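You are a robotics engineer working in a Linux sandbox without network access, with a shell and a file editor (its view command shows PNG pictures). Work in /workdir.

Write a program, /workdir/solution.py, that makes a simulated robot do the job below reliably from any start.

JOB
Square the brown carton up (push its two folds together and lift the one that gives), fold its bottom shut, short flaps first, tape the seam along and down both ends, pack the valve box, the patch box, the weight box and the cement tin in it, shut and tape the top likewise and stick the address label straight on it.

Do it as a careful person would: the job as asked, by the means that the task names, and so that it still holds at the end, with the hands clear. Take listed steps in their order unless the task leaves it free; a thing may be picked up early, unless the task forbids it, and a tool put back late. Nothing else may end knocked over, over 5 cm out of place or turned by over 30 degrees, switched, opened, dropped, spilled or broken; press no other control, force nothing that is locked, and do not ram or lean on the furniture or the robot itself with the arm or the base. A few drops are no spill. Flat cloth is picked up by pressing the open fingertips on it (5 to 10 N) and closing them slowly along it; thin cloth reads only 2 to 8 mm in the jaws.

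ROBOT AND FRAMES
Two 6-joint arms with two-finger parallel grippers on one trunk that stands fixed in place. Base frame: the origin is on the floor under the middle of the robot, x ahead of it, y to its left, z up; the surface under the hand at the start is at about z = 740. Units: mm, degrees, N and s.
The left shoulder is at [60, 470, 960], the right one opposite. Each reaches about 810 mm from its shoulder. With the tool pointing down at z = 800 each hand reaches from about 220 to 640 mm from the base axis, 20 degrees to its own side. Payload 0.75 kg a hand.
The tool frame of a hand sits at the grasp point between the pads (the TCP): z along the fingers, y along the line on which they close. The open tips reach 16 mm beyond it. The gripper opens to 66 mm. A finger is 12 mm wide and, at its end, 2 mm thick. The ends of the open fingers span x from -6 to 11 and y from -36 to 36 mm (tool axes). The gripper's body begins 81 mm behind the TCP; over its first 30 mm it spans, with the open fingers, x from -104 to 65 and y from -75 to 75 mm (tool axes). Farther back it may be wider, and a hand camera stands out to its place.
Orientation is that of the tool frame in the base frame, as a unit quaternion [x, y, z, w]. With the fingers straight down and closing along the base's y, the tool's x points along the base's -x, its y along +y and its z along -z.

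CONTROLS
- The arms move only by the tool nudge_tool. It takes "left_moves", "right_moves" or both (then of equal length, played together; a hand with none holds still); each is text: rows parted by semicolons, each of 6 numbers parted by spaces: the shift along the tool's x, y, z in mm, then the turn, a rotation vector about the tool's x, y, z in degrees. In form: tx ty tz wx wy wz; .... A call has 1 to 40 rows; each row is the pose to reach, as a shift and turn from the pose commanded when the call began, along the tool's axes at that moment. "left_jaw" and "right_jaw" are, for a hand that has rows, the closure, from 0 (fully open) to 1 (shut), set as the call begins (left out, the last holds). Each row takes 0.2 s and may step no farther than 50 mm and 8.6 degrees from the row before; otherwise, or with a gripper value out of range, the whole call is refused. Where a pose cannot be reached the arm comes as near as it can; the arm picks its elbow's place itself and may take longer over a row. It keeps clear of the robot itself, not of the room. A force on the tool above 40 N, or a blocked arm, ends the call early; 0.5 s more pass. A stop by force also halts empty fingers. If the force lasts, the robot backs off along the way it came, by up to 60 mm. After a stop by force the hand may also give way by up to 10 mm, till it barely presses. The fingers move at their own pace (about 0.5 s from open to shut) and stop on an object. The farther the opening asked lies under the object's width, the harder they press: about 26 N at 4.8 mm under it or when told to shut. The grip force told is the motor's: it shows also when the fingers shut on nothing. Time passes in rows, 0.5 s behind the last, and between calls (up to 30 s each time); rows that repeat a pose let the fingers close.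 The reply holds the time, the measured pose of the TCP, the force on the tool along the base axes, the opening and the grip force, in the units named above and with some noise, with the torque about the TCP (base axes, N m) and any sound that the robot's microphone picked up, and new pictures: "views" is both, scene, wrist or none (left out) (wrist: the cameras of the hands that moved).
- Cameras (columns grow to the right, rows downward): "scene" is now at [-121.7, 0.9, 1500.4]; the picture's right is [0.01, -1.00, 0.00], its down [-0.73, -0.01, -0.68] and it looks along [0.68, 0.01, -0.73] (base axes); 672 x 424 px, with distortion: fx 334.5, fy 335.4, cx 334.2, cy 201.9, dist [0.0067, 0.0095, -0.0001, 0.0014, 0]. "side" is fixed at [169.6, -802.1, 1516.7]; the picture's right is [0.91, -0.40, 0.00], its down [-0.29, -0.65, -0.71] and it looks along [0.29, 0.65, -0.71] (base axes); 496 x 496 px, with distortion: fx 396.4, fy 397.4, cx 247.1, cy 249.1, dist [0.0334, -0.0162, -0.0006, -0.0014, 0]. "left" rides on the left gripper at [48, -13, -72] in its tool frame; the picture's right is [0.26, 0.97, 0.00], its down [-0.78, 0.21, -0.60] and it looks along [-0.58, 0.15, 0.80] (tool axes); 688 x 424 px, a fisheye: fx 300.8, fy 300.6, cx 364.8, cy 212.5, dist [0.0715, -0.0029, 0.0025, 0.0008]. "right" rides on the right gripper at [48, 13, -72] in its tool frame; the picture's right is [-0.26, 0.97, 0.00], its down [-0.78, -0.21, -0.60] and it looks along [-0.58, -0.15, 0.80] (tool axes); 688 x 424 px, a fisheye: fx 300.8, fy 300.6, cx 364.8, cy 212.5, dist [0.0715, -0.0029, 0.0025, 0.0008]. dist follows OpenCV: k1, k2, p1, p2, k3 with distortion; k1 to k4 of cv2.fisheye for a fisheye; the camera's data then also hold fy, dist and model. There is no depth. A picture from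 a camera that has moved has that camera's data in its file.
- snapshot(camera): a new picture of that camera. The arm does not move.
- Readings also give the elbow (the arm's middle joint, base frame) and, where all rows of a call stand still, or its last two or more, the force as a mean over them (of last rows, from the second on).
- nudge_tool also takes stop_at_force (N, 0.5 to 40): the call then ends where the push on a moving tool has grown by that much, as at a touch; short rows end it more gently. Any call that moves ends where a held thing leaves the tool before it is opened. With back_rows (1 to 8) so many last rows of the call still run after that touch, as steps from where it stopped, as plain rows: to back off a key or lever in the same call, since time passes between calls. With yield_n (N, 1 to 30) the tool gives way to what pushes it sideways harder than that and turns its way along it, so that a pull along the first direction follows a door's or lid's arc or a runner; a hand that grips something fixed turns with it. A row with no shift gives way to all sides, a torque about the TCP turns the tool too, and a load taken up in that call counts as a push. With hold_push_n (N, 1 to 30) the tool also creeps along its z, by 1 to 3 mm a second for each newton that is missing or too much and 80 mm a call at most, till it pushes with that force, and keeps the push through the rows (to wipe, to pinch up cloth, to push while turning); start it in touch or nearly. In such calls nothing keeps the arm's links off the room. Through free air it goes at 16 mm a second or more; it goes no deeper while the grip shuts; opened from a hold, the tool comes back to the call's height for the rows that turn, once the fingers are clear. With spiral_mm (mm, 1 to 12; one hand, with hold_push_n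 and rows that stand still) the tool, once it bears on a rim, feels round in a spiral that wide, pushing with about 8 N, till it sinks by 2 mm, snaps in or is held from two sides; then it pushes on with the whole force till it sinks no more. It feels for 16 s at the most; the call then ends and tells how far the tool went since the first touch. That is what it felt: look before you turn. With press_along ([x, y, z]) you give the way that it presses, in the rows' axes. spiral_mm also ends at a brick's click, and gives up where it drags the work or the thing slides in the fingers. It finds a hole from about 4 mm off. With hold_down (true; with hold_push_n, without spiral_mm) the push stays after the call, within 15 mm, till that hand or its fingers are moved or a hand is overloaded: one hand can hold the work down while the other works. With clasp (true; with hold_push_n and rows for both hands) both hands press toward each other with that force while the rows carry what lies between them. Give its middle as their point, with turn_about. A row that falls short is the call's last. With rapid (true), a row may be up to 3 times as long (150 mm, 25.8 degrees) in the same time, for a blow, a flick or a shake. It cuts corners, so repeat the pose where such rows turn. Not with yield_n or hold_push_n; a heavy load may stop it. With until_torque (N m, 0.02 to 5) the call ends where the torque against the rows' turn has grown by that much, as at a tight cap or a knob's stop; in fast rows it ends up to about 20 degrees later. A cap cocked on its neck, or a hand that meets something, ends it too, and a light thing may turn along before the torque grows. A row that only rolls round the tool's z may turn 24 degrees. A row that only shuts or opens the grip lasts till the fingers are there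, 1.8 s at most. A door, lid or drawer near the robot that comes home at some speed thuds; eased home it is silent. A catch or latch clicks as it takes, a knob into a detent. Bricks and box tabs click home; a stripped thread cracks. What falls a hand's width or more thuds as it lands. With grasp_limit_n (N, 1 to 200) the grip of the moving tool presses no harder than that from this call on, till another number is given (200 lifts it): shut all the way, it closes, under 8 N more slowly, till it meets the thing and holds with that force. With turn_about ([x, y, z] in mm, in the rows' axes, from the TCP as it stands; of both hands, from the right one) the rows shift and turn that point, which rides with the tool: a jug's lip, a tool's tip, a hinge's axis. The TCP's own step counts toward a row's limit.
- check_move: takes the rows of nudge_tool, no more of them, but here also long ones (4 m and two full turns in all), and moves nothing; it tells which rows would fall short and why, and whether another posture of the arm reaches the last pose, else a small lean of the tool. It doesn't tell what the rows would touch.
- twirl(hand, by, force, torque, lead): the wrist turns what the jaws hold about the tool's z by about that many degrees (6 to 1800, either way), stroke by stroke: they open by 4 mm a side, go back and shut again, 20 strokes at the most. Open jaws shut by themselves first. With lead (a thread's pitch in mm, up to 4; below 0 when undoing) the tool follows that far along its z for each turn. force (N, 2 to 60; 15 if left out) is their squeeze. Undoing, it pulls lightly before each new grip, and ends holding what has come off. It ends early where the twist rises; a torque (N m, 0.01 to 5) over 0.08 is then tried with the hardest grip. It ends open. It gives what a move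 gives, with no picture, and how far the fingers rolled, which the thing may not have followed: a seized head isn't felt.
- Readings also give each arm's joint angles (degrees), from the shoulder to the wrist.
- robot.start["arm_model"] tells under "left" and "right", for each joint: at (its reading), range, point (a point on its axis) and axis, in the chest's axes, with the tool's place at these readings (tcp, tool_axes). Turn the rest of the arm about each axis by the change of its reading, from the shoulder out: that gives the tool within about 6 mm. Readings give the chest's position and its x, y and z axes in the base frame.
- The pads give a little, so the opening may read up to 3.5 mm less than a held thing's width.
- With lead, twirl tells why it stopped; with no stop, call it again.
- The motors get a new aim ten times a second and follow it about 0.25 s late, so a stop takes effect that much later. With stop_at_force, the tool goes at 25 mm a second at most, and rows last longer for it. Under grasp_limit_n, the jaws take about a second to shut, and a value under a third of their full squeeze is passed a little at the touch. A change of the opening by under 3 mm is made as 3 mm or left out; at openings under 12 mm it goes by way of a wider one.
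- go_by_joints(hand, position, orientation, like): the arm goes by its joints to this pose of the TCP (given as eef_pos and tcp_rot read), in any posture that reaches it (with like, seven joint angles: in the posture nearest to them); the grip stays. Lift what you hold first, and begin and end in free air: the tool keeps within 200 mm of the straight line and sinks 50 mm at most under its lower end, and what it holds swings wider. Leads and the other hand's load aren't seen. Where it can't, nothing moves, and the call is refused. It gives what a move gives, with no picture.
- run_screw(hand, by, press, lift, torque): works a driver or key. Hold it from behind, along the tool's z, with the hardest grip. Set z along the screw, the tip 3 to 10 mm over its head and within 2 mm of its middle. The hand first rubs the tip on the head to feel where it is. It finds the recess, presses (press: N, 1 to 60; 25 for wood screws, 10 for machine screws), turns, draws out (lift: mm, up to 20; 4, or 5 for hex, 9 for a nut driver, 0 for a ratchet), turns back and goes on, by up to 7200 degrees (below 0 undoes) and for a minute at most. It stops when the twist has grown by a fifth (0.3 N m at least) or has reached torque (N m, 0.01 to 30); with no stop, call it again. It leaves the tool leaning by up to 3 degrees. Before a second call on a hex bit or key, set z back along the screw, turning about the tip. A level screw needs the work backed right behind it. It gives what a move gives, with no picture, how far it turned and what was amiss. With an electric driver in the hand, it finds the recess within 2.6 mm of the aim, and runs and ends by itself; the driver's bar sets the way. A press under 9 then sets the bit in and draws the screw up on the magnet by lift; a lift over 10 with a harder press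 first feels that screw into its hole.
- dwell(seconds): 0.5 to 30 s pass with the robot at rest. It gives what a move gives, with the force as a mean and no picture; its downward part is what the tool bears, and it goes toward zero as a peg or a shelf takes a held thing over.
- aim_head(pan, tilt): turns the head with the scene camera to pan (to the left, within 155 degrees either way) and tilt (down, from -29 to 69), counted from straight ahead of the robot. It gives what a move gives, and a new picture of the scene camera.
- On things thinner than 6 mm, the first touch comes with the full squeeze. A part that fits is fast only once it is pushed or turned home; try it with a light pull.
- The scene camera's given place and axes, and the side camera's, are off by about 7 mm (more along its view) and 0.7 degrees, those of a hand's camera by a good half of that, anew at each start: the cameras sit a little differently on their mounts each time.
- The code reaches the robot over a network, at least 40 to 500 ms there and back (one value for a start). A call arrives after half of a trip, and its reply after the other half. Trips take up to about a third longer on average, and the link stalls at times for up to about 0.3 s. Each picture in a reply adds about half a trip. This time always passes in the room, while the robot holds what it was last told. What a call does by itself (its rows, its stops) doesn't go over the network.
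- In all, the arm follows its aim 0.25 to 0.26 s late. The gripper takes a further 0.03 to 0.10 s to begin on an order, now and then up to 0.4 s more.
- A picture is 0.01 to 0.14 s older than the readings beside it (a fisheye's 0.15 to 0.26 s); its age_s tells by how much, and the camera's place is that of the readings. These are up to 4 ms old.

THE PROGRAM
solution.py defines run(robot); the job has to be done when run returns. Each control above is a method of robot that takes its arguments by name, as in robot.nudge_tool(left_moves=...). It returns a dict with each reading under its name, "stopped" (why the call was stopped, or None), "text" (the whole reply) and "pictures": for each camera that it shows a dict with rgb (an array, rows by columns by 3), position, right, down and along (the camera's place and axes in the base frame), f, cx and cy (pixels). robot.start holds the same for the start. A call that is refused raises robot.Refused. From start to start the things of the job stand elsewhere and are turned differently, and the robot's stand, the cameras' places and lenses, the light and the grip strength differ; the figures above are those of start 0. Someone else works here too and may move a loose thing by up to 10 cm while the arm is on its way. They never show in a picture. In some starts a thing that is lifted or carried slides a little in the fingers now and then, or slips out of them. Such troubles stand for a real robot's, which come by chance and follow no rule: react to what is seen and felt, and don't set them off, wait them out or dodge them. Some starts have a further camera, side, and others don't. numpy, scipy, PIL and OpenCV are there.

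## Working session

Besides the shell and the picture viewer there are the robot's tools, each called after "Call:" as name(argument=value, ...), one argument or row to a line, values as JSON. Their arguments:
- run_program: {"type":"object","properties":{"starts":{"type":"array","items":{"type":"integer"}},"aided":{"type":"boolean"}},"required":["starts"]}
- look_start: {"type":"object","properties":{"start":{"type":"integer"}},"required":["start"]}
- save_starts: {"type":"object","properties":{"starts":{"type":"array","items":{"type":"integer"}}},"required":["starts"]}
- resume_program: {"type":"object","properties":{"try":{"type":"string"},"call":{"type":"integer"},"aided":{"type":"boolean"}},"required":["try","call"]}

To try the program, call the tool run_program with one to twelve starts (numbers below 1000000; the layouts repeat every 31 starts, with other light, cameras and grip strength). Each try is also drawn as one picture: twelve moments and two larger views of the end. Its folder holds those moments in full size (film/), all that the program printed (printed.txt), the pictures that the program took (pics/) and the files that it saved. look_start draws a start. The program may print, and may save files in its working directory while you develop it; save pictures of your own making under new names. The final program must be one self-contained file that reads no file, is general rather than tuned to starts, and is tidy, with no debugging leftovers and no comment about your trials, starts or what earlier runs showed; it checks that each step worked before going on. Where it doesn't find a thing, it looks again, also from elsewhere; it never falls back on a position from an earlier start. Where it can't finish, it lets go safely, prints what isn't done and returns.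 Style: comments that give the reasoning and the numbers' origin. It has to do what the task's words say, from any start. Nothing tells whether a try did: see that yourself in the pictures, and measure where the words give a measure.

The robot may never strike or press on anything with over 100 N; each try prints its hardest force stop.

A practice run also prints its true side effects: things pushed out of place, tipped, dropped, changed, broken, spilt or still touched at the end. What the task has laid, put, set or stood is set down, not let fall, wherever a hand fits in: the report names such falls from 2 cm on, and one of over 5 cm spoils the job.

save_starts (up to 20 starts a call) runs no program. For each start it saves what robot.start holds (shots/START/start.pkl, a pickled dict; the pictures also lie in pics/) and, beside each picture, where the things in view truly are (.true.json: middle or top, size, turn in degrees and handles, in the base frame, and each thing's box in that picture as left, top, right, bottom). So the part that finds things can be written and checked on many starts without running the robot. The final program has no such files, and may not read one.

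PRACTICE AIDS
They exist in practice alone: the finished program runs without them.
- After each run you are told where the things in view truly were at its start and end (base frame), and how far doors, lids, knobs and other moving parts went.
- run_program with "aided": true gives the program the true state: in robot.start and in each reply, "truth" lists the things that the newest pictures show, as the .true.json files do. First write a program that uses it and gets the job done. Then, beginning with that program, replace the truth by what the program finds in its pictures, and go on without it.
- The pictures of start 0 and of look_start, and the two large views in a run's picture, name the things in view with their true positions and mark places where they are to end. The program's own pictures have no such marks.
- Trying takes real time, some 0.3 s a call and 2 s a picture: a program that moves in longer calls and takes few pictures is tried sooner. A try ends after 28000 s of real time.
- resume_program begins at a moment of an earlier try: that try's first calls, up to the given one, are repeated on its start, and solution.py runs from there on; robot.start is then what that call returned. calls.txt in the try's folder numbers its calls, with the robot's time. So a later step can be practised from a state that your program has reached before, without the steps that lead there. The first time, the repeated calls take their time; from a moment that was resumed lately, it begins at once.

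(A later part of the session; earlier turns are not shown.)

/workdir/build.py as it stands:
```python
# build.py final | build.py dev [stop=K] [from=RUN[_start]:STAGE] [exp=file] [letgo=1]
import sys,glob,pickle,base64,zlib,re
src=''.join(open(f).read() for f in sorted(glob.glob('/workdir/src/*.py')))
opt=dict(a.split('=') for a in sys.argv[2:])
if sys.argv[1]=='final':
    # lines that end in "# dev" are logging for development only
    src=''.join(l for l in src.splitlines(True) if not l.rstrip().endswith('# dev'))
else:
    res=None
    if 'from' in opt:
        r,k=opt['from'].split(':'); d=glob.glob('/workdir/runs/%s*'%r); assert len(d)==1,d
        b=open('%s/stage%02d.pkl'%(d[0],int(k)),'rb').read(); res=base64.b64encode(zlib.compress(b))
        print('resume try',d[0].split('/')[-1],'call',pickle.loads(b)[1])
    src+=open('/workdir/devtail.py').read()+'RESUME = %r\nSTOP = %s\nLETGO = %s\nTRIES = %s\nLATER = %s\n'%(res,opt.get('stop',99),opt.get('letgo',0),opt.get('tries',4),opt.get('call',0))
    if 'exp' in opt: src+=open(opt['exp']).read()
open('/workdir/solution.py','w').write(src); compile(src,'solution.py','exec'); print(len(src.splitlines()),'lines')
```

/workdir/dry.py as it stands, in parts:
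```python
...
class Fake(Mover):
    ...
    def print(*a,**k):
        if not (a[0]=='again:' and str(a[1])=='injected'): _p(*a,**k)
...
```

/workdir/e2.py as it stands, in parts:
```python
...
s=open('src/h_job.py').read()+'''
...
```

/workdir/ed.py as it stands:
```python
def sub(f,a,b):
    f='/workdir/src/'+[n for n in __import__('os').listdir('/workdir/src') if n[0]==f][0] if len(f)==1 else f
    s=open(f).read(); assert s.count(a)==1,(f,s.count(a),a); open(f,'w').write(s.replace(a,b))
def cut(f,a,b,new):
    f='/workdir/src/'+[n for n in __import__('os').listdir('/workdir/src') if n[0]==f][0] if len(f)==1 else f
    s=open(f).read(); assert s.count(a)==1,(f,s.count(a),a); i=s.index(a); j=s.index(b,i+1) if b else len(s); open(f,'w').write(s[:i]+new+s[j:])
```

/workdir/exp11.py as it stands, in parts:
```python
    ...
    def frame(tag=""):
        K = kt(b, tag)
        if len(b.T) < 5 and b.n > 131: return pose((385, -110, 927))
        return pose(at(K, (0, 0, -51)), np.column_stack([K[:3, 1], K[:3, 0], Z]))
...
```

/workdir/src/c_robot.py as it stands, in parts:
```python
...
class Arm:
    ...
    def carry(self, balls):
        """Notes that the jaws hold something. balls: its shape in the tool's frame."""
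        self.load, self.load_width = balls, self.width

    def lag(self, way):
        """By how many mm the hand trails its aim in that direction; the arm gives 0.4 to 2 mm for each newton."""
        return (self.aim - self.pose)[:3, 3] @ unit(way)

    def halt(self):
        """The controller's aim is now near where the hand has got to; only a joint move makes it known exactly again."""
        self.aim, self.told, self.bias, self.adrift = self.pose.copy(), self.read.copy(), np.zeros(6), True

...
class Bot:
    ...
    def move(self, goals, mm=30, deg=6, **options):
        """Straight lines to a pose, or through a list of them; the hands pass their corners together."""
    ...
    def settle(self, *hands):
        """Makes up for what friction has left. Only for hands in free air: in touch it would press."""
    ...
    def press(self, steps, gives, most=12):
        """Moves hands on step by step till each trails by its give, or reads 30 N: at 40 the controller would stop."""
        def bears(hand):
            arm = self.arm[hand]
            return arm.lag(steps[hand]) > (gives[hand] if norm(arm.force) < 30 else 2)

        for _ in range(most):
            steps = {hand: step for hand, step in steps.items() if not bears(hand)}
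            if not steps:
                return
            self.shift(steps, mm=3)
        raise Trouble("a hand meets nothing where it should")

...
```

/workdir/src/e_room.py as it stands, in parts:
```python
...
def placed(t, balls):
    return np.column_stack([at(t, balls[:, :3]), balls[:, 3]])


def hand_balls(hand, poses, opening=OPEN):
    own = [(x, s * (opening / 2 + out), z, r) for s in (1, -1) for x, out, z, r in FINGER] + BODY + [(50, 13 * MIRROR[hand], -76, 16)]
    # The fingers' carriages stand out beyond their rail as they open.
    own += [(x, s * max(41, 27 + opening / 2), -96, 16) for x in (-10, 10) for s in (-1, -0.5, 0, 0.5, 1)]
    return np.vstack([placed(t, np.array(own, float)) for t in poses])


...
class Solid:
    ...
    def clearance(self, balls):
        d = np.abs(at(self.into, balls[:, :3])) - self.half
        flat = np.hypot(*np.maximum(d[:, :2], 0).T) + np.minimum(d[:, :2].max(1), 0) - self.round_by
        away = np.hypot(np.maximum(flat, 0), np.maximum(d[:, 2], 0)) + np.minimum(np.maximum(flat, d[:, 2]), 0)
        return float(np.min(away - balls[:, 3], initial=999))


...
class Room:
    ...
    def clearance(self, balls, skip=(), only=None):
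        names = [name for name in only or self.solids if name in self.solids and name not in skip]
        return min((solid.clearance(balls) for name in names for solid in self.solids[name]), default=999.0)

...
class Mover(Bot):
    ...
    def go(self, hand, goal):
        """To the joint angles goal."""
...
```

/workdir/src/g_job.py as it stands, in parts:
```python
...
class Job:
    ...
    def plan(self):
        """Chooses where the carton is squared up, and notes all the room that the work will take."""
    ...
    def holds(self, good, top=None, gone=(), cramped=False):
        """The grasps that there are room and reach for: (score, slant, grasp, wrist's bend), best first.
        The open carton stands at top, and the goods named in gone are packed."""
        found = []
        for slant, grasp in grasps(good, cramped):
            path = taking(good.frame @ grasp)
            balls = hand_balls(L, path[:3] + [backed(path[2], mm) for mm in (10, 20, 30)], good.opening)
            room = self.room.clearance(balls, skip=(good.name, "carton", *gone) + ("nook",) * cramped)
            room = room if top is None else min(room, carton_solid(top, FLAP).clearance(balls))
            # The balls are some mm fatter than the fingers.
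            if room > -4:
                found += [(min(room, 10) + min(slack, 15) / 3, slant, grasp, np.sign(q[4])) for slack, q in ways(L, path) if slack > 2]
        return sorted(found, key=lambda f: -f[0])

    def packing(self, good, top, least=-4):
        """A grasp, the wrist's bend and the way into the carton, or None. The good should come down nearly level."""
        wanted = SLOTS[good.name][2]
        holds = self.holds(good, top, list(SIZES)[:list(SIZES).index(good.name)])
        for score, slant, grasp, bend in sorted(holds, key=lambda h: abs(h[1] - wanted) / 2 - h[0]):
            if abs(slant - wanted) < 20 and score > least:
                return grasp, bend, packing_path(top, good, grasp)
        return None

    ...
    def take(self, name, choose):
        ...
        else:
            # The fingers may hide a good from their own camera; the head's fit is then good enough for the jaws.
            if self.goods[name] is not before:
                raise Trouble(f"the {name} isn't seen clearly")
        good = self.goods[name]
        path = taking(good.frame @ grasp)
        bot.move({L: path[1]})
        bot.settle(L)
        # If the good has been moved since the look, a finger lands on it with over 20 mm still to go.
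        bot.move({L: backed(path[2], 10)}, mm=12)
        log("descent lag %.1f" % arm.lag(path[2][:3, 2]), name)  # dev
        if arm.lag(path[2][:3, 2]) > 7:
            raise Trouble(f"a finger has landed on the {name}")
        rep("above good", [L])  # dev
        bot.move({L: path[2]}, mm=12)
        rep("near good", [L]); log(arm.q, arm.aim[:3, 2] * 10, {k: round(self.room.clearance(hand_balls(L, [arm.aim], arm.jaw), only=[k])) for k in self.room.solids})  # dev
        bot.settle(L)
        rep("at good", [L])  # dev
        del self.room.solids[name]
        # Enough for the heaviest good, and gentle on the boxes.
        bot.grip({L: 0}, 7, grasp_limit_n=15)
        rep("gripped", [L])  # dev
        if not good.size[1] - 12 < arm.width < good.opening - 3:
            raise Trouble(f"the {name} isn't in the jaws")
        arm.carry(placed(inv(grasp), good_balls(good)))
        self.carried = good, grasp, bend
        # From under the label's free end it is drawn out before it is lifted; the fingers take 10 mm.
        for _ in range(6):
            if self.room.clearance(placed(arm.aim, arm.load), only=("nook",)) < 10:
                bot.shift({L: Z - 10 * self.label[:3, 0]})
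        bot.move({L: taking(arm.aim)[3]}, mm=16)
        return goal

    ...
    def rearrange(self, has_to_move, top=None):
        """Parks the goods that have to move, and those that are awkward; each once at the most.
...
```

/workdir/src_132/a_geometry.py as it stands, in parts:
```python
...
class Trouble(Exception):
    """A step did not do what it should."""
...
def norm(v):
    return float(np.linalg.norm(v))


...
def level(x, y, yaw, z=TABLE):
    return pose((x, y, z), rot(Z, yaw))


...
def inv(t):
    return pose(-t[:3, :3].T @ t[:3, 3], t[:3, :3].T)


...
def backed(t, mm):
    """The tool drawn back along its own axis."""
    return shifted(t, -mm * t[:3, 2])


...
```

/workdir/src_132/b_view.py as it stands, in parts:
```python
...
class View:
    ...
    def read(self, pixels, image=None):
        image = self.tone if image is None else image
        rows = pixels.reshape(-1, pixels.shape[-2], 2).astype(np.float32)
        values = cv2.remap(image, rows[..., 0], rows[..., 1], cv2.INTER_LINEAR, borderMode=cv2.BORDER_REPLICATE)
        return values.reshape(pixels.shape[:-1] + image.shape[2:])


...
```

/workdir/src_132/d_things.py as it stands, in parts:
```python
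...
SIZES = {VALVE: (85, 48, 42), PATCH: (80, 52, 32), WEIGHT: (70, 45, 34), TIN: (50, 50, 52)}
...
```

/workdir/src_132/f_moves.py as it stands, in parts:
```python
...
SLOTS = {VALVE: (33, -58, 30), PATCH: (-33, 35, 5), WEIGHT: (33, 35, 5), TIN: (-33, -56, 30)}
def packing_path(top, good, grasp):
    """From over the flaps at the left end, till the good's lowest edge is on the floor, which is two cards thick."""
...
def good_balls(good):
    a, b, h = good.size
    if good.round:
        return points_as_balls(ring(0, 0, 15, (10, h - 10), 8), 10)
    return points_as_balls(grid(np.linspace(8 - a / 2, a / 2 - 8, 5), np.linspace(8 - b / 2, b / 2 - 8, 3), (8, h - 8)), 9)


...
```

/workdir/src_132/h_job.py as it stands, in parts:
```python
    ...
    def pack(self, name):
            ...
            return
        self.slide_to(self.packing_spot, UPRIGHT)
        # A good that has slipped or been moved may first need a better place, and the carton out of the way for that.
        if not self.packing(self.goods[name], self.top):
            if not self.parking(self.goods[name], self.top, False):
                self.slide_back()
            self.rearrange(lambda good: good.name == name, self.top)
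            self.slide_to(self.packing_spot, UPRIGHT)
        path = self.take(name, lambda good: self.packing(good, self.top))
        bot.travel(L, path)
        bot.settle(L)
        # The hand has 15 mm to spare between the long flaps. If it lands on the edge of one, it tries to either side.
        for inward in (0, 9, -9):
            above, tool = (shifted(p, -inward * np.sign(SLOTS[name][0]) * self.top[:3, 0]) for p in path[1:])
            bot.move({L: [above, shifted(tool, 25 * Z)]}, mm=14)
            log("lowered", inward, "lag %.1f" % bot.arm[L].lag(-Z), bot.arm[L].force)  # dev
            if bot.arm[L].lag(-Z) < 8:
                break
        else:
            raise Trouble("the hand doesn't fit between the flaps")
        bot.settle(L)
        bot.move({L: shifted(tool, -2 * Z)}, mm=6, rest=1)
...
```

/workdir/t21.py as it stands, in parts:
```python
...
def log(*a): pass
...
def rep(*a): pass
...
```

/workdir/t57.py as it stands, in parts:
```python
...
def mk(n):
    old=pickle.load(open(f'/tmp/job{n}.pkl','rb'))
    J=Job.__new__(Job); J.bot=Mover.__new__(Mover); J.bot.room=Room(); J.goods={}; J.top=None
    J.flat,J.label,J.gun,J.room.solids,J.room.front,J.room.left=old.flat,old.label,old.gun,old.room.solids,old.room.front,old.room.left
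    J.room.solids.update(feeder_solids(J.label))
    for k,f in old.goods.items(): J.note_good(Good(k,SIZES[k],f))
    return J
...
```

```bash
cd /workdir && cat > /tmp/e.py <<'EOF'
from ed import *
sub('c','''    def halt(self):
''','''    def bears(self, way, give):
        """Whether the hand trails by that give, or reads 30 N in a touch: at 40 the controller would stop."""
        return self.lag(way) > (give if norm(self.force) < 30 else 2)

    def halt(self):
''')
cut('c','''        """Moves hands on step by step till each trails''','''            if not steps:''','''        """Moves hands on step by step till each bears with its give."""
        for _ in range(most):
            steps = {hand: step for hand, step in steps.items() if not self.arm[hand].bears(step, gives[hand])}
''')
sub('g','''            # The balls are some mm fatter than the fingers.
            if room > -4:
''','''            # The balls are some mm fatter than the fingers. The feeder is only known from the head's picture, to 6 mm.
            if room > -4:
                room = min(room, self.room.clearance(balls, only=("feeder",)) - 6)
''')
sub('g','''        """A grasp, the wrist's bend and the way into the carton, or None. The good should come down nearly level."""''',
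'''        """A grasp with which the good comes down nearly level in the carton, the wrist's bend and top; or None."""''')
sub('g','return grasp, bend, packing_path(top, good, grasp)','return grasp, bend, top')
cut('g','''        # If the good has been moved since the look, a finger lands''','''        del self.room.solids[name]
        # Enough''','''        # A finger's thick root may meet a neighbour in the last mm; the good is then gripped a little higher.
        # If the good has been moved since the look, a finger lands on it with over 20 mm still to go.
        ahead = path[2][:3, 2]
        for short in (10, 5, 0):
            bot.move({L: backed(path[2], short)}, mm=12)
            log("descent", short, "lag %.1f" % arm.lag(ahead), arm.force, name)  # dev
            if arm.bears(ahead, 4):
                break
        else:
            bot.settle(L)
        if short + arm.lag(ahead) > 15:
            raise Trouble(f"a finger has landed on the {name}")
        rep("at good", [L])  # dev
''')
sub('g','''        arm.carry(placed(inv(grasp), good_balls(good)))
''','''        grasp = backed(grasp, max(0, short + arm.lag(ahead)))
        arm.carry(placed(inv(grasp), good_balls(good)))
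''')
sub('h','''        path = self.take(name, lambda good: self.packing(good, self.top))
''','''        top = self.take(name, lambda good: self.packing(good, self.top))
        path = packing_path(top, *self.carried[:2])
''')
sub('h','-inward * np.sign(SLOTS[name][0]) * self.top[:3, 0]','-inward * np.sign(SLOTS[name][0]) * top[:3, 0]')
EOF
python3 /tmp/e.py; sed -n '/def take(self, name/,/def release/p' src/g_job.py; sed -n '/def press/,/def grip/p' src/c_robot.py; cat > t58.py <<'EOF'
exec(open('t57.py').read().split('random.seed')[0])
# per layout: the plan, which goods get parked where, and the final grasp's room from the feeder
out=[]
for n in [int(a) for a in sys.argv[1:]]:
    J=mk(n); J.again=0; J.squaring_spot=None; J.plan(); moves=[]
    def take(name,choose):
        g=J.goods[name]; grasp,bend,there=choose(g); moves.append('%s(%d)'%(name[0],J.room.clearance(hand_balls(L,[g.frame@grasp],g.opening),only=('feeder',)))); return there
    J.take=take; J.set_down=J.note_good
    try: J.rearrange(J.in_the_way)
    except Trouble as e: moves.append('FAIL '+str(e))
    fin=[]
    for name in SIZES:
        g=J.goods.get(name); c=J.packing(g,J.packing_spot)
        fin.append('%s:%s'%(name[0],'NONE' if c is None else int(J.room.clearance(hand_balls(L,[g.frame@c[0]],g.opening),only=('feeder',)))))
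    print(n,*moves,'|',*fin)
EOF
(python3 t58.py 0 1 2 3 4 5 6 7 9 10 11 12 13 14 15 > /tmp/a1.txt 2>&1 & python3 t58.py $(seq 16 30) > /tmp/a2.txt 2>&1; wait; cat /tmp/a1.txt /tmp/a2.txt)
```

```text
    def take(self, name, choose):
        """Grasps a good. choose(good) gives (grasp, wrist's bend, where it is to go); that last is returned.

        The hand's camera looks last, as the good may have been moved while the arm was on its way."""
        bot, arm, last_miss = self.bot, self.bot.arm[L], 99
        for look in range(4):
            before = self.goods[name]
            choice = choose(before)
            if choice is None:
                self.doubt(before)
            grasp, bend, goal = choice
            bot.travel(L, taking(before.frame @ grasp), bend)
            bot.grip({L: before.opening}, 2)
            found = find_good(bot.see(L), name, lambda p: norm(p[:2] - before.frame[:2, 3]) < 130)
            if found and found[0][0] < 3.5:
                miss, good = found[0]
                # Partly hidden by a neighbour or in its shade, it may seem to lie on another face.
                if good.size != before.size and (miss > last_miss or choose(good) is None):
                    break
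                last_miss = miss
                turn = 0 if good.round else wrap(yaw_of(good.frame) - yaw_of(before.frame), 180)
                self.note_good(good.moved(level(*good.frame[:2, 3], yaw_of(before.frame) + turn)))
                if good.size == before.size and gap(good.frame, before.frame)[0] < 15 and abs(turn) < 12:
                    break
            elif look < 3:
                self.see_good(name)
        else:
            # The fingers may hide a good from their own camera; the head's fit is then good enough for the jaws.
            if self.goods[name] is not before:
                raise Trouble(f"the {name} isn't seen clearly")
        good = self.goods[name]
        path = taking(good.frame @ grasp)
        bot.move({L: path[1]})
        bot.settle(L)
        # A finger's thick root may meet a neighbour in the last mm; the good is then gripped a little higher.
        # If the good has been moved since the look, a finger lands on it with over 20 mm still to go.
        ahead = path[2][:3, 2]
        for short in (10, 5, 0):
            bot.move({L: backed(path[2], short)}, mm=12)
            log("descent", short, "lag %.1f" % arm.lag(ahead), arm.force, name)  # dev
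            if arm.bears(ahead, 4):
                break
        else:
            bot.settle(L)
        if short + arm.lag(ahead) > 15:
            raise Trouble(f"a finger has landed on the {name}")
        rep("at good", [L])  # dev
        del self.room.solids[name]
        # Enough for the heaviest good, and gentle on the boxes.
        bot.grip({L: 0}, 7, grasp_limit_n=15)
        rep("gripped", [L])  # dev
        if not good.size[1] - 12 < arm.width < good.opening - 3:
            raise Trouble(f"the {name} isn't in the jaws")
        grasp = backed(grasp, max(0, short + arm.lag(ahead)))
        arm.carry(placed(inv(grasp), good_balls(good)))
        self.carried = good, grasp, bend
        # From under the label's free end it is drawn out before it is lifted; the fingers take 10 mm.
        for _ in range(6):
            if self.room.clearance(placed(arm.aim, arm.load), only=("nook",)) < 10:
                bot.shift({L: Z - 10 * self.label[:3, 0]})
        bot.move({L: taking(arm.aim)[3]}, mm=16)
        return goal

    def release(self):
    def press(self, steps, gives, most=12):
        """Moves hands on step by step till each bears with its give."""
        for _ in range(most):
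            steps = {hand: step for hand, step in steps.items() if not self.arm[hand].bears(step, gives[hand])}
            if not steps:
                return
            self.shift(steps, mm=3)
        raise Trouble("a hand meets nothing where it should")

    def grip(self, jaws, rows=4, **options):
0 p(121) w(5) c(14) v(136) | v:213 p:87 w:31 c:36
1 c(113) p(19) | v:123 p:34 w:52 c:29
2 p(92) v(124) c(13) | v:173 p:90 w:14 c:15
3 c(126) w(21) v(124) | v:225 p:118 w:17 c:92
4 c(28) v(132) p(3) | v:221 p:18 w:160 c:32
5 v(92) c(16) p(21) | v:180 p:33 w:131 c:37
6 v(111) c(16) | v:230 p:189 w:56 c:25
7 v(114) | v:246 p:140 w:21 c:20
9 w(141) p(16) c(21) v(134) | v:203 p:12 w:115 c:36
10 v(113) | v:170 p:151 w:41 c:25
11 v(113) c(21) | v:233 p:127 w:43 c:19
12 p(103) v(122) c(16) w(18) | v:21 p:107 w:30 c:37
13 p(132) c(18) v(110) | v:197 p:111 w:53 c:21
14 p(189) v(162) w(107) c(25) | v:49 p:140 w:75 c:149
15 v(104) c(14) | v:225 p:114 w:10 c:31
16 p(124) v(65) c(37) | v:18 p:78 w:31 c:170
17 p(121) v(80) c(33) | v:49 p:133 w:7 c:96
18 p(159) v(20) c(151) | v:59 p:155 w:75 c:264
19 v(162) c(48) | v:236 p:190 w:41 c:35
20 p(93) c(53) | v:26 p:22 w:173 c:17
21 v(121) c(25) | v:229 p:107 w:22 c:26
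22 p(100) c(70) v(134) | v:274 p:128 w:56 c:32
23 p(106) w(33) v(68) | v:207 p:91 w:15 c:49
24 p(117) v(98) c(7) | v:181 p:74 w:7 c:33
25 p(90) v(35) | v:15 p:83 w:143 c:30
26 v(99) c(7) | v:114 p:135 w:23 c:16
27 p(143) w(64) v(139) c(26) | v:204 p:137 w:12 c:54
28 p(133) v(120) c(38) w(24) | v:51 p:138 w:36 c:47
29 p(142) c(34) v(112) | v:213 p:99 w:22 c:26
30 p(111) c(42) v(116) | v:147 p:90 w:37 c:16
```

```bash
cd /workdir && ls && cat dryall.sh
```

```text
an1.py
an10.py
an11.py
an2.py
an3.py
an4.py
an5.py
an6.py
an7.py
an8.py
an9.py
base.py
build.py
calib.py
cam.py
dev.py
devtail.py
dry.py
dry3.py
dryall.sh
e1.py
e10.py
e11.py
e12.py
e13.py
e14.py
e2.py
e3.py
e4.py
e5.py
e6.py
e7.py
e8.py
e9.py
ed.py
exp0.py
exp1.py
exp10.py
exp11.py
exp12.py
exp13.py
exp14.py
exp15.py
exp16.py
exp17.py
exp18.py
exp19.py
exp2.py
exp20.py
exp21.py
exp22.py
exp23.py
exp24.py
exp25.py
exp26.py
exp27.py
exp3.py
exp4.py
exp40.py
exp41.py
exp5.py
exp6.py
exp7.py
exp8.py
exp9.py
feas.py
final_128.py
final_132.py
kin.py
last.sh
lay.py
lg.sh
lint.py
log.txt
lt.py
mk.py
mock.py
mont.py
peek.py
pics
runs
s1.py
s2.py
sheet.py
shots
solution.py
src
src_096
src_114
src_119
src_129
src_132
start0
t0.py
t1.py
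t10.py
t11.py
t12.py
t13.py
t14.py
t15.py
t16.py
t17.py
t18.py
t19.py
t2.py
t20.py
t21.py
t22.py
t23.py
t24.py
t25.py
t26.py
t27.py
t28.py
t29.py
t3.py
t30.py
t31.py
t32.py
t33.py
t34.py
t35.py
t36.py
t37.py
t38.py
t39.py
t4.py
t40.py
t41.py
t42.py
t43.py
t44.py
t45.py
t46.py
t47.py
t48.py
t49.py
t5.py
t50.py
t51.py
t52.py
t53.py
t54.py
t55.py
t56.py
t57.py
t58.py
t6.py
t7.py
t8.py
t9.py
v
x1.py
x2.py
x3.py
x4.py
x5.py
x_b.py
x_l1.py
x_l2.py
x_n.py
x_p.py
xb.py
#!/bin/bash
cd /workdir
python3 dry.py $1 $(seq 0 15) > /tmp/d1.txt 2>&1 & python3 dry.py $1 $(seq 16 30) > /tmp/d2.txt 2>&1; wait
cat /tmp/d1.txt /tmp/d2.txt | sed "s/(look: [^)]*) //" > /tmp/d.txt
grep -v calls /tmp/d.txt | sed 's/, [0-9]*)/)/g' | sort | uniq -c | sort -rn | cut -c1-200 | head -${2:-20}
grep calls /tmp/d.txt | sed 's/.*worst//; s/ [0-9]*s$//' | sort | uniq -c | sort -k2 | head -8
```

```bash
cd /workdir && wc -l src/*.py && diff -ru src_132 src | head -400
```

```text
   243 src/a_geometry.py
   293 src/b_view.py
   308 src/c_robot.py
   209 src/d_things.py
   247 src/e_room.py
   293 src/f_moves.py
   623 src/g_job.py
   499 src/h_job.py
  2715 total
diff -ru src_132/c_robot.py src/c_robot.py
--- src_132/c_robot.py	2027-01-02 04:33:18.098834852 +0000
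+++ src/c_robot.py	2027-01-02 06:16:44.386549152 +0000
@@ -127,6 +127,10 @@
         """By how many mm the hand trails its aim in that direction; the arm gives 0.4 to 2 mm for each newton."""
         return (self.aim - self.pose)[:3, 3] @ unit(way)
 
+    def bears(self, way, give):
+        """Whether the hand trails by that give, or reads 30 N in a touch: at 40 the controller would stop."""
+        return self.lag(way) > (give if norm(self.force) < 30 else 2)
+
     def halt(self):
         """The controller's aim is now near where the hand has got to; only a joint move makes it known exactly again."""
         self.aim, self.told, self.bias, self.adrift = self.pose.copy(), self.read.copy(), np.zeros(6), True
@@ -189,6 +193,7 @@
     def jump(self, hand, q):
         """Goes by the joints: the only way to bend the wrist the other way."""
         arm = self.arm[hand]
+        if q[4] * arm.q[4] < 0: log("flip", hand, q, arm.load is not None)  # dev
         order = arm.order(q, arm.q)
         told = fk(hand, order)
         self.call("go_by_joints", hand=hand, position=told[:3, 3].tolist(), like=np.insert(order, 2, 0).tolist(),
@@ -251,13 +256,9 @@
         self.send({hand: [self.arm[hand].aim] for hand in hands}, rest=1)
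 
     def press(self, steps, gives, most=12):
-        """Moves hands on step by step till each trails by its give, or reads 30 N: at 40 the controller would stop."""
-        def bears(hand):
-            arm = self.arm[hand]
-            return arm.lag(steps[hand]) > (gives[hand] if norm(arm.force) < 30 else 2)
-
+        """Moves hands on step by step till each bears with its give."""
         for _ in range(most):
-            steps = {hand: step for hand, step in steps.items() if not bears(hand)}
+            steps = {hand: step for hand, step in steps.items() if not self.arm[hand].bears(step, gives[hand])}
             if not steps:
                 return
             self.shift(steps, mm=3)
diff -ru src_132/e_room.py src/e_room.py
--- src_132/e_room.py	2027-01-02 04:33:18.098811592 +0000
+++ src/e_room.py	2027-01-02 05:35:49.894777674 +0000
@@ -117,9 +117,12 @@
     """Postures to pass through on the way to or from q: lifted, drawn in, and aside with the wrist bent either way."""
     lifted = [ik(hand, shifted(fk(hand, q), (-back, 0, up)), q) for back, up in ((0, 70), (0, 160), (60, 160), (100, 260))]
     drawn_in = [np.r_[q[0], shoulder, 95, aside(q, bend)[3:]] for shoulder in (-15, -35) for bend in (q[4], 90)]
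-    found = lifted + drawn_in + [q - vec(0, 20, 0, 0, 0, 0), aside(q, q[4]), aside(q, 25)]
+    # With something in the hand, the controller bends the wrist over only where the forearm is rolled by quarter turns.
+    over = aside(q, 25)
+    over[3] = np.clip(90 * round(q[3] / 90), -160, 160)
+    found = lifted + drawn_in + [q - vec(0, 20, 0, 0, 0, 0), aside(q, q[4]), aside(q, 25), over]
     found = [p for p in found if p is not None and p[4] * q[4] > 0 and slack_of_joints(hand, p) > 0 and p[2] >= min(BENT, q[2])]
-    return found + [aside(q, 25) * (1, 1, 1, 1, -1, 1)]
+    return found + [over * (1, 1, 1, 1, -1, 1)]
 
 
 class Mover(Bot):
diff -ru src_132/g_job.py src/g_job.py
--- src_132/g_job.py	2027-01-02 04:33:18.098856762 +0000
+++ src/g_job.py	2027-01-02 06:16:44.388194193 +0000
@@ -206,18 +206,19 @@
             balls = hand_balls(L, path[:3] + [backed(path[2], mm) for mm in (10, 20, 30)], good.opening)
             room = self.room.clearance(balls, skip=(good.name, "carton", *gone) + ("nook",) * cramped)
             room = room if top is None else min(room, carton_solid(top, FLAP).clearance(balls))
-            # The balls are some mm fatter than the fingers.
+            # The balls are some mm fatter than the fingers. The feeder is only known from the head's picture, to 6 mm.
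             if room > -4:
+                room = min(room, self.room.clearance(balls, only=("feeder",)) - 6)
                 found += [(min(room, 10) + min(slack, 15) / 3, slant, grasp, np.sign(q[4])) for slack, q in ways(L, path) if slack > 2]
         return sorted(found, key=lambda f: -f[0])
 
     def packing(self, good, top, least=-4):
-        """A grasp, the wrist's bend and the way into the carton, or None. The good should come down nearly level."""
+        """A grasp with which the good comes down nearly level in the carton, the wrist's bend and top; or None."""
         wanted = SLOTS[good.name][2]
         holds = self.holds(good, top, list(SIZES)[:list(SIZES).index(good.name)])
         for score, slant, grasp, bend in sorted(holds, key=lambda h: abs(h[1] - wanted) / 2 - h[0]):
             if abs(slant - wanted) < 20 and score > least:
-                return grasp, bend, packing_path(top, good, grasp)
+                return grasp, bend, top
         return None
 
     def parking(self, good, top, cramped):
@@ -278,13 +279,18 @@
         path = taking(good.frame @ grasp)
         bot.move({L: path[1]})
         bot.settle(L)
+        # A finger's thick root may meet a neighbour in the last mm; the good is then gripped a little higher.
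         # If the good has been moved since the look, a finger lands on it with over 20 mm still to go.
-        bot.move({L: backed(path[2], 10)}, mm=12)
-        log("descent lag %.1f" % arm.lag(path[2][:3, 2]), name)  # dev
-        if arm.lag(path[2][:3, 2]) > 7:
+        ahead = path[2][:3, 2]
+        for short in (10, 5, 0):
+            bot.move({L: backed(path[2], short)}, mm=12)
+            log("descent", short, "lag %.1f" % arm.lag(ahead), arm.force, name)  # dev
+            if arm.bears(ahead, 4):
+                break
+        else:
+            bot.settle(L)
+        if short + arm.lag(ahead) > 15:
             raise Trouble(f"a finger has landed on the {name}")
-        bot.move({L: path[2]}, mm=12)
-        bot.settle(L)
         rep("at good", [L])  # dev
         del self.room.solids[name]
         # Enough for the heaviest good, and gentle on the boxes.
@@ -292,6 +298,7 @@
         rep("gripped", [L])  # dev
         if not good.size[1] - 12 < arm.width < good.opening - 3:
             raise Trouble(f"the {name} isn't in the jaws")
+        grasp = backed(grasp, max(0, short + arm.lag(ahead)))
         arm.carry(placed(inv(grasp), good_balls(good)))
         self.carried = good, grasp, bend
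         # From under the label's free end it is drawn out before it is lifted; the fingers take 10 mm.
diff -ru src_132/h_job.py src/h_job.py
--- src_132/h_job.py	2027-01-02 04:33:18.098878753 +0000
+++ src/h_job.py	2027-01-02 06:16:44.388938134 +0000
@@ -364,12 +364,13 @@
                 self.slide_back()
             self.rearrange(lambda good: good.name == name, self.top)
             self.slide_to(self.packing_spot, UPRIGHT)
-        path = self.take(name, lambda good: self.packing(good, self.top))
+        top = self.take(name, lambda good: self.packing(good, self.top))
+        path = packing_path(top, *self.carried[:2])
         bot.travel(L, path)
         bot.settle(L)
         # The hand has 15 mm to spare between the long flaps. If it lands on the edge of one, it tries to either side.
         for inward in (0, 9, -9):
-            above, tool = (shifted(p, -inward * np.sign(SLOTS[name][0]) * self.top[:3, 0]) for p in path[1:])
+            above, tool = (shifted(p, -inward * np.sign(SLOTS[name][0]) * top[:3, 0]) for p in path[1:])
             bot.move({L: [above, shifted(tool, 25 * Z)]}, mm=14)
             log("lowered", inward, "lag %.1f" % bot.arm[L].lag(-Z), bot.arm[L].force)  # dev
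             if bot.arm[L].lag(-Z) < 8:
```

```bash
cd /workdir && time ./dryall.sh
```

```text
      6 again: no room to square the carton up [('make_room'), ('plan')]
      6 Trying again, as a finger has landed on the weight box.
      5 Trying again, as no room to square the carton up.
      5 Trying again, as a finger has landed on the valve box.
      4 again: a finger has landed on the weight box [('pack'), ('take')]
      4 again: a finger has landed on the valve box [('make_room'), ('rearrange'), ('take')]
      3 again: a finger has landed on the cement tin [('make_room'), ('rearrange'), ('take')]
      3 Trying again, as a finger has landed on the patch box.
      3 Trying again, as a finger has landed on the cement tin.
      2 again: a finger has landed on the weight box [('make_room'), ('rearrange'), ('take')]
      2 again: a finger has landed on the patch box [('make_room'), ('rearrange'), ('take')]
      1 again: a finger has landed on the valve box [('pack'), ('take')]
      1 again: a finger has landed on the patch box [('pack'), ('take')]
      1 8 FAILED make room no room to square the carton up
     28  (0, 'left', ['fold_long', 'move'])
      2  (2, 'left', ['fold_long', 'move'])
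      1  (36, 'left', ['<lambda>', 'back_off'])
real	3m56.143s
user	7m41.300s
sys	0m1.562s
```

```bash
cd /workdir && sed -n 180,345p src/g_job.py
```

```text
            if gap(frames[-1], self.squaring_spot)[0] > 10 or gap(frames[-1], self.squaring_spot)[1] > 3:
                frames += self.next_drag(frames[-1])[2]
        balls = [flat_balls(frame) for frame in frames]
        balls += [hand_balls(hand, chain(path, 20, 10)) for hand, path in squaring_paths(self.squaring_spot).items()]
        balls += [carton_balls(blend(self.taping_spot, shifted(self.packing_spot, 84 * Z), s), ON_FLAPS, 0) for s in (0, 0.5, 1)]
        balls += [hand_balls(L, [turning(*step, 18)[L] for step in turning_steps(self.packing_spot)], 0)]
        balls = np.vstack(balls)
        self.sweep = balls[balls[:, 2] - balls[:, 3] < TABLE + 70]
        log("plan", self.squaring_spot[:2, 3], round(yaw_of(self.squaring_spot)), "margin %.0f" % best, "front", front, self.room.left, np.array(gap(frames[-1], self.squaring_spot)), "touch %.0f" % self.room.clearance(np.vstack([flat_balls(f) for f in frames]), only=FIXED), len(frames))  # dev

    # ------------------------------------------------------------ the goods

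    def in_the_way(self, good):
        return good_solid(good).clearance(self.sweep) < 12

    def awkward(self, good):
        """Whether the good is easier to take now than it will be when it is to be packed."""
        holds = self.holds(good)
        return holds and not self.packing(good, self.packing_spot, min(8, holds[0][0] - 3))

    def holds(self, good, top=None, gone=(), cramped=False):
        """The grasps that there are room and reach for: (score, slant, grasp, wrist's bend), best first.
        The open carton stands at top, and the goods named in gone are packed."""
        found = []
        for slant, grasp in grasps(good, cramped):
            path = taking(good.frame @ grasp)
            balls = hand_balls(L, path[:3] + [backed(path[2], mm) for mm in (10, 20, 30)], good.opening)
            room = self.room.clearance(balls, skip=(good.name, "carton", *gone) + ("nook",) * cramped)
            room = room if top is None else min(room, carton_solid(top, FLAP).clearance(balls))
            # The balls are some mm fatter than the fingers. The feeder is only known from the head's picture, to 6 mm.
            if room > -4:
                room = min(room, self.room.clearance(balls, only=("feeder",)) - 6)
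                found += [(min(room, 10) + min(slack, 15) / 3, slant, grasp, np.sign(q[4])) for slack, q in ways(L, path) if slack > 2]
        return sorted(found, key=lambda f: -f[0])

    def packing(self, good, top, least=-4):
        """A grasp with which the good comes down nearly level in the carton, the wrist's bend and top; or None."""
        wanted = SLOTS[good.name][2]
        holds = self.holds(good, top, list(SIZES)[:list(SIZES).index(good.name)])
        for score, slant, grasp, bend in sorted(holds, key=lambda h: abs(h[1] - wanted) / 2 - h[0]):
            if abs(slant - wanted) < 20 and score > least:
                return grasp, bend, top
        return None

    def parking(self, good, top, cramped):
        """A grasp, the wrist's bend and the nearest place out of the way from where the good can be packed, or None."""
        here, room, holds = good.frame, self.room, self.holds(good, top, cramped=cramped)
        yaws = (yaw_of(here),) if good.round else (-40, 0, 45, 90, 140, 180, -135, -90)
        spots = grid(np.arange(room.front + 35, 620, 15), np.arange(60, room.left - 30, 15), yaws)
        others = [name for name in self.goods if name != good.name] + ["stand"]
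        for spot in sorted(spots, key=lambda s: norm(s[:2] - here[:2, 3]) + 0.3 * abs(wrap(s[2] - yaw_of(here)))) if holds else ():
            there = good.moved(level(*spot))
            balls = placed(there.frame, good_balls(good))
            if (balls[:, 0].min() < room.front + 12 or balls[:, 1].max() > room.left - 15 or room.clearance(balls, only=FIXED) < 14
                    or room.clearance(balls, only=others) < 28 or good_solid(there).clearance(self.sweep) < 22
                    or not self.packing(there, self.packing_spot, 12)):
                continue
            again = [hold for hold in self.holds(there, cramped=cramped) if hold[0] > 9]
            for _, _, grasp, bend in holds:
                if any(np.allclose(grasp, hold[2]) and bend == hold[3] for hold in again):
                    return grasp, bend, there
        return None

    def doubt(self, good):
        """Gives up on the good as it was seen, so that it is looked for anew before the next try."""
        del self.room.solids[good.name]
        raise Trouble(f"no way is found to take the {good.name}")

    def take(self, name, choose):
        """Grasps a good. choose(good) gives (grasp, wrist's bend, where it is to go); that last is returned.

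        The hand's camera looks last, as the good may have been moved while the arm was on its way."""
        bot, arm, last_miss = self.bot, self.bot.arm[L], 99
        for look in range(4):
            before = self.goods[name]
            choice = choose(before)
            if choice is None:
                self.doubt(before)
            grasp, bend, goal = choice
            bot.travel(L, taking(before.frame @ grasp), bend)
            bot.grip({L: before.opening}, 2)
            found = find_good(bot.see(L), name, lambda p: norm(p[:2] - before.frame[:2, 3]) < 130)
            if found and found[0][0] < 3.5:
                miss, good = found[0]
                # Partly hidden by a neighbour or in its shade, it may seem to lie on another face.
                if good.size != before.size and (miss > last_miss or choose(good) is None):
                    break
                last_miss = miss
                turn = 0 if good.round else wrap(yaw_of(good.frame) - yaw_of(before.frame), 180)
                self.note_good(good.moved(level(*good.frame[:2, 3], yaw_of(before.frame) + turn)))
                if good.size == before.size and gap(good.frame, before.frame)[0] < 15 and abs(turn) < 12:
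                    break
            elif look < 3:
                self.see_good(name)
        else:
            # The fingers may hide a good from their own camera; the head's fit is then good enough for the jaws.
            if self.goods[name] is not before:
                raise Trouble(f"the {name} isn't seen clearly")
        good = self.goods[name]
        path = taking(good.frame @ grasp)
        bot.move({L: path[1]})
        bot.settle(L)
        # A finger's thick root may meet a neighbour in the last mm; the good is then gripped a little higher.
        # If the good has been moved since the look, a finger lands on it with over 20 mm still to go.
        ahead = path[2][:3, 2]
        for short in (10, 5, 0):
            bot.move({L: backed(path[2], short)}, mm=12)
            log("descent", short, "lag %.1f" % arm.lag(ahead), arm.force, name)  # dev
            if arm.bears(ahead, 4):
                break
        else:
            bot.settle(L)
        if short + arm.lag(ahead) > 15:
            raise Trouble(f"a finger has landed on the {name}")
        rep("at good", [L])  # dev
        del self.room.solids[name]
        # Enough for the heaviest good, and gentle on the boxes.
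        bot.grip({L: 0}, 7, grasp_limit_n=15)
        rep("gripped", [L])  # dev
        if not good.size[1] - 12 < arm.width < good.opening - 3:
            raise Trouble(f"the {name} isn't in the jaws")
        grasp = backed(grasp, max(0, short + arm.lag(ahead)))
        arm.carry(placed(inv(grasp), good_balls(good)))
        self.carried = good, grasp, bend
        # From under the label's free end it is drawn out before it is lifted; the fingers take 10 mm.
        for _ in range(6):
            if self.room.clearance(placed(arm.aim, arm.load), only=("nook",)) < 10:
                bot.shift({L: Z - 10 * self.label[:3, 0]})
        bot.move({L: taking(arm.aim)[3]}, mm=16)
        return goal

    def release(self):
        self.bot.arm[L].load = None
        self.bot.grip({L: self.carried[0].opening})
        self.carried = None

    def set_down(self, there):
        bot, (_, grasp, bend) = self.bot, self.carried
        tool = there.frame @ grasp
        bot.travel(L, [shifted(tool, 80 * Z), tool], bend)
        bot.move({L: shifted(tool, 15 * Z)}, mm=16)
        bot.settle(L)
        bot.move({L: shifted(tool, -3 * Z)}, mm=6)
        rep("put", [L])  # dev
        self.release()
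        bot.move({L: taking(tool)[1::-1]}, mm=20)
        self.note_good(there)

    def rearrange(self, has_to_move, top=None):
        """Parks the goods that have to move, and those that are awkward; each once at the most.
        One that is hemmed in is freed by moving its nearest neighbour, and a cramped grasp is the last resort."""
        unmoved = list(self.goods.values())
        while True:
            waiting = sorted(filter(has_to_move, unmoved), key=lambda good: -good.frame[1, 3])
            near = sorted(unmoved, key=lambda good: gap(good.frame, waiting[0].frame)[0]) if waiting else []
            options = [(good, False) for good in waiting + list(filter(self.awkward, unmoved)) + near] + [(good, True) for good in waiting]
            good = next((good for good, cramped in options if self.parking(good, top, cramped)), None)
            if good is None:
                break
            self.set_down(self.take(good.name, lambda seen: self.parking(seen, top, False) or self.parking(seen, top, True)))
            unmoved.remove(good)
        if waiting:
            self.doubt(waiting[0])

    def make_room(self):
        if self.again and self.sweep is None:
```

```bash
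cd /workdir && grep -n "lag" dry.py mock.py | head; python3 build.py final; python3 lint.py; wc solution.py; grep -n -i "# dev\|log(\|rep(\|pickle\|open(\|truth\|start [0-9]\|trial\|run [0-9]" solution.py | head
```

```text
dry.py:37:Arm.lag=lambda s,way: 0 if caller('tape_along') or (caller('take') or caller('pack','clasp')=='pack') and random.random()<.9 else random.uniform(0,30)
2660 lines
  2660  17808 132388 solution.py
264:        r, g, b = np.moveaxis(np.log(self.rgb.astype(np.float32) + 4), 2, 0)
1949:    def pry_open(self):
2012:            self.flat, self.opened = self.pry_open(), True
```

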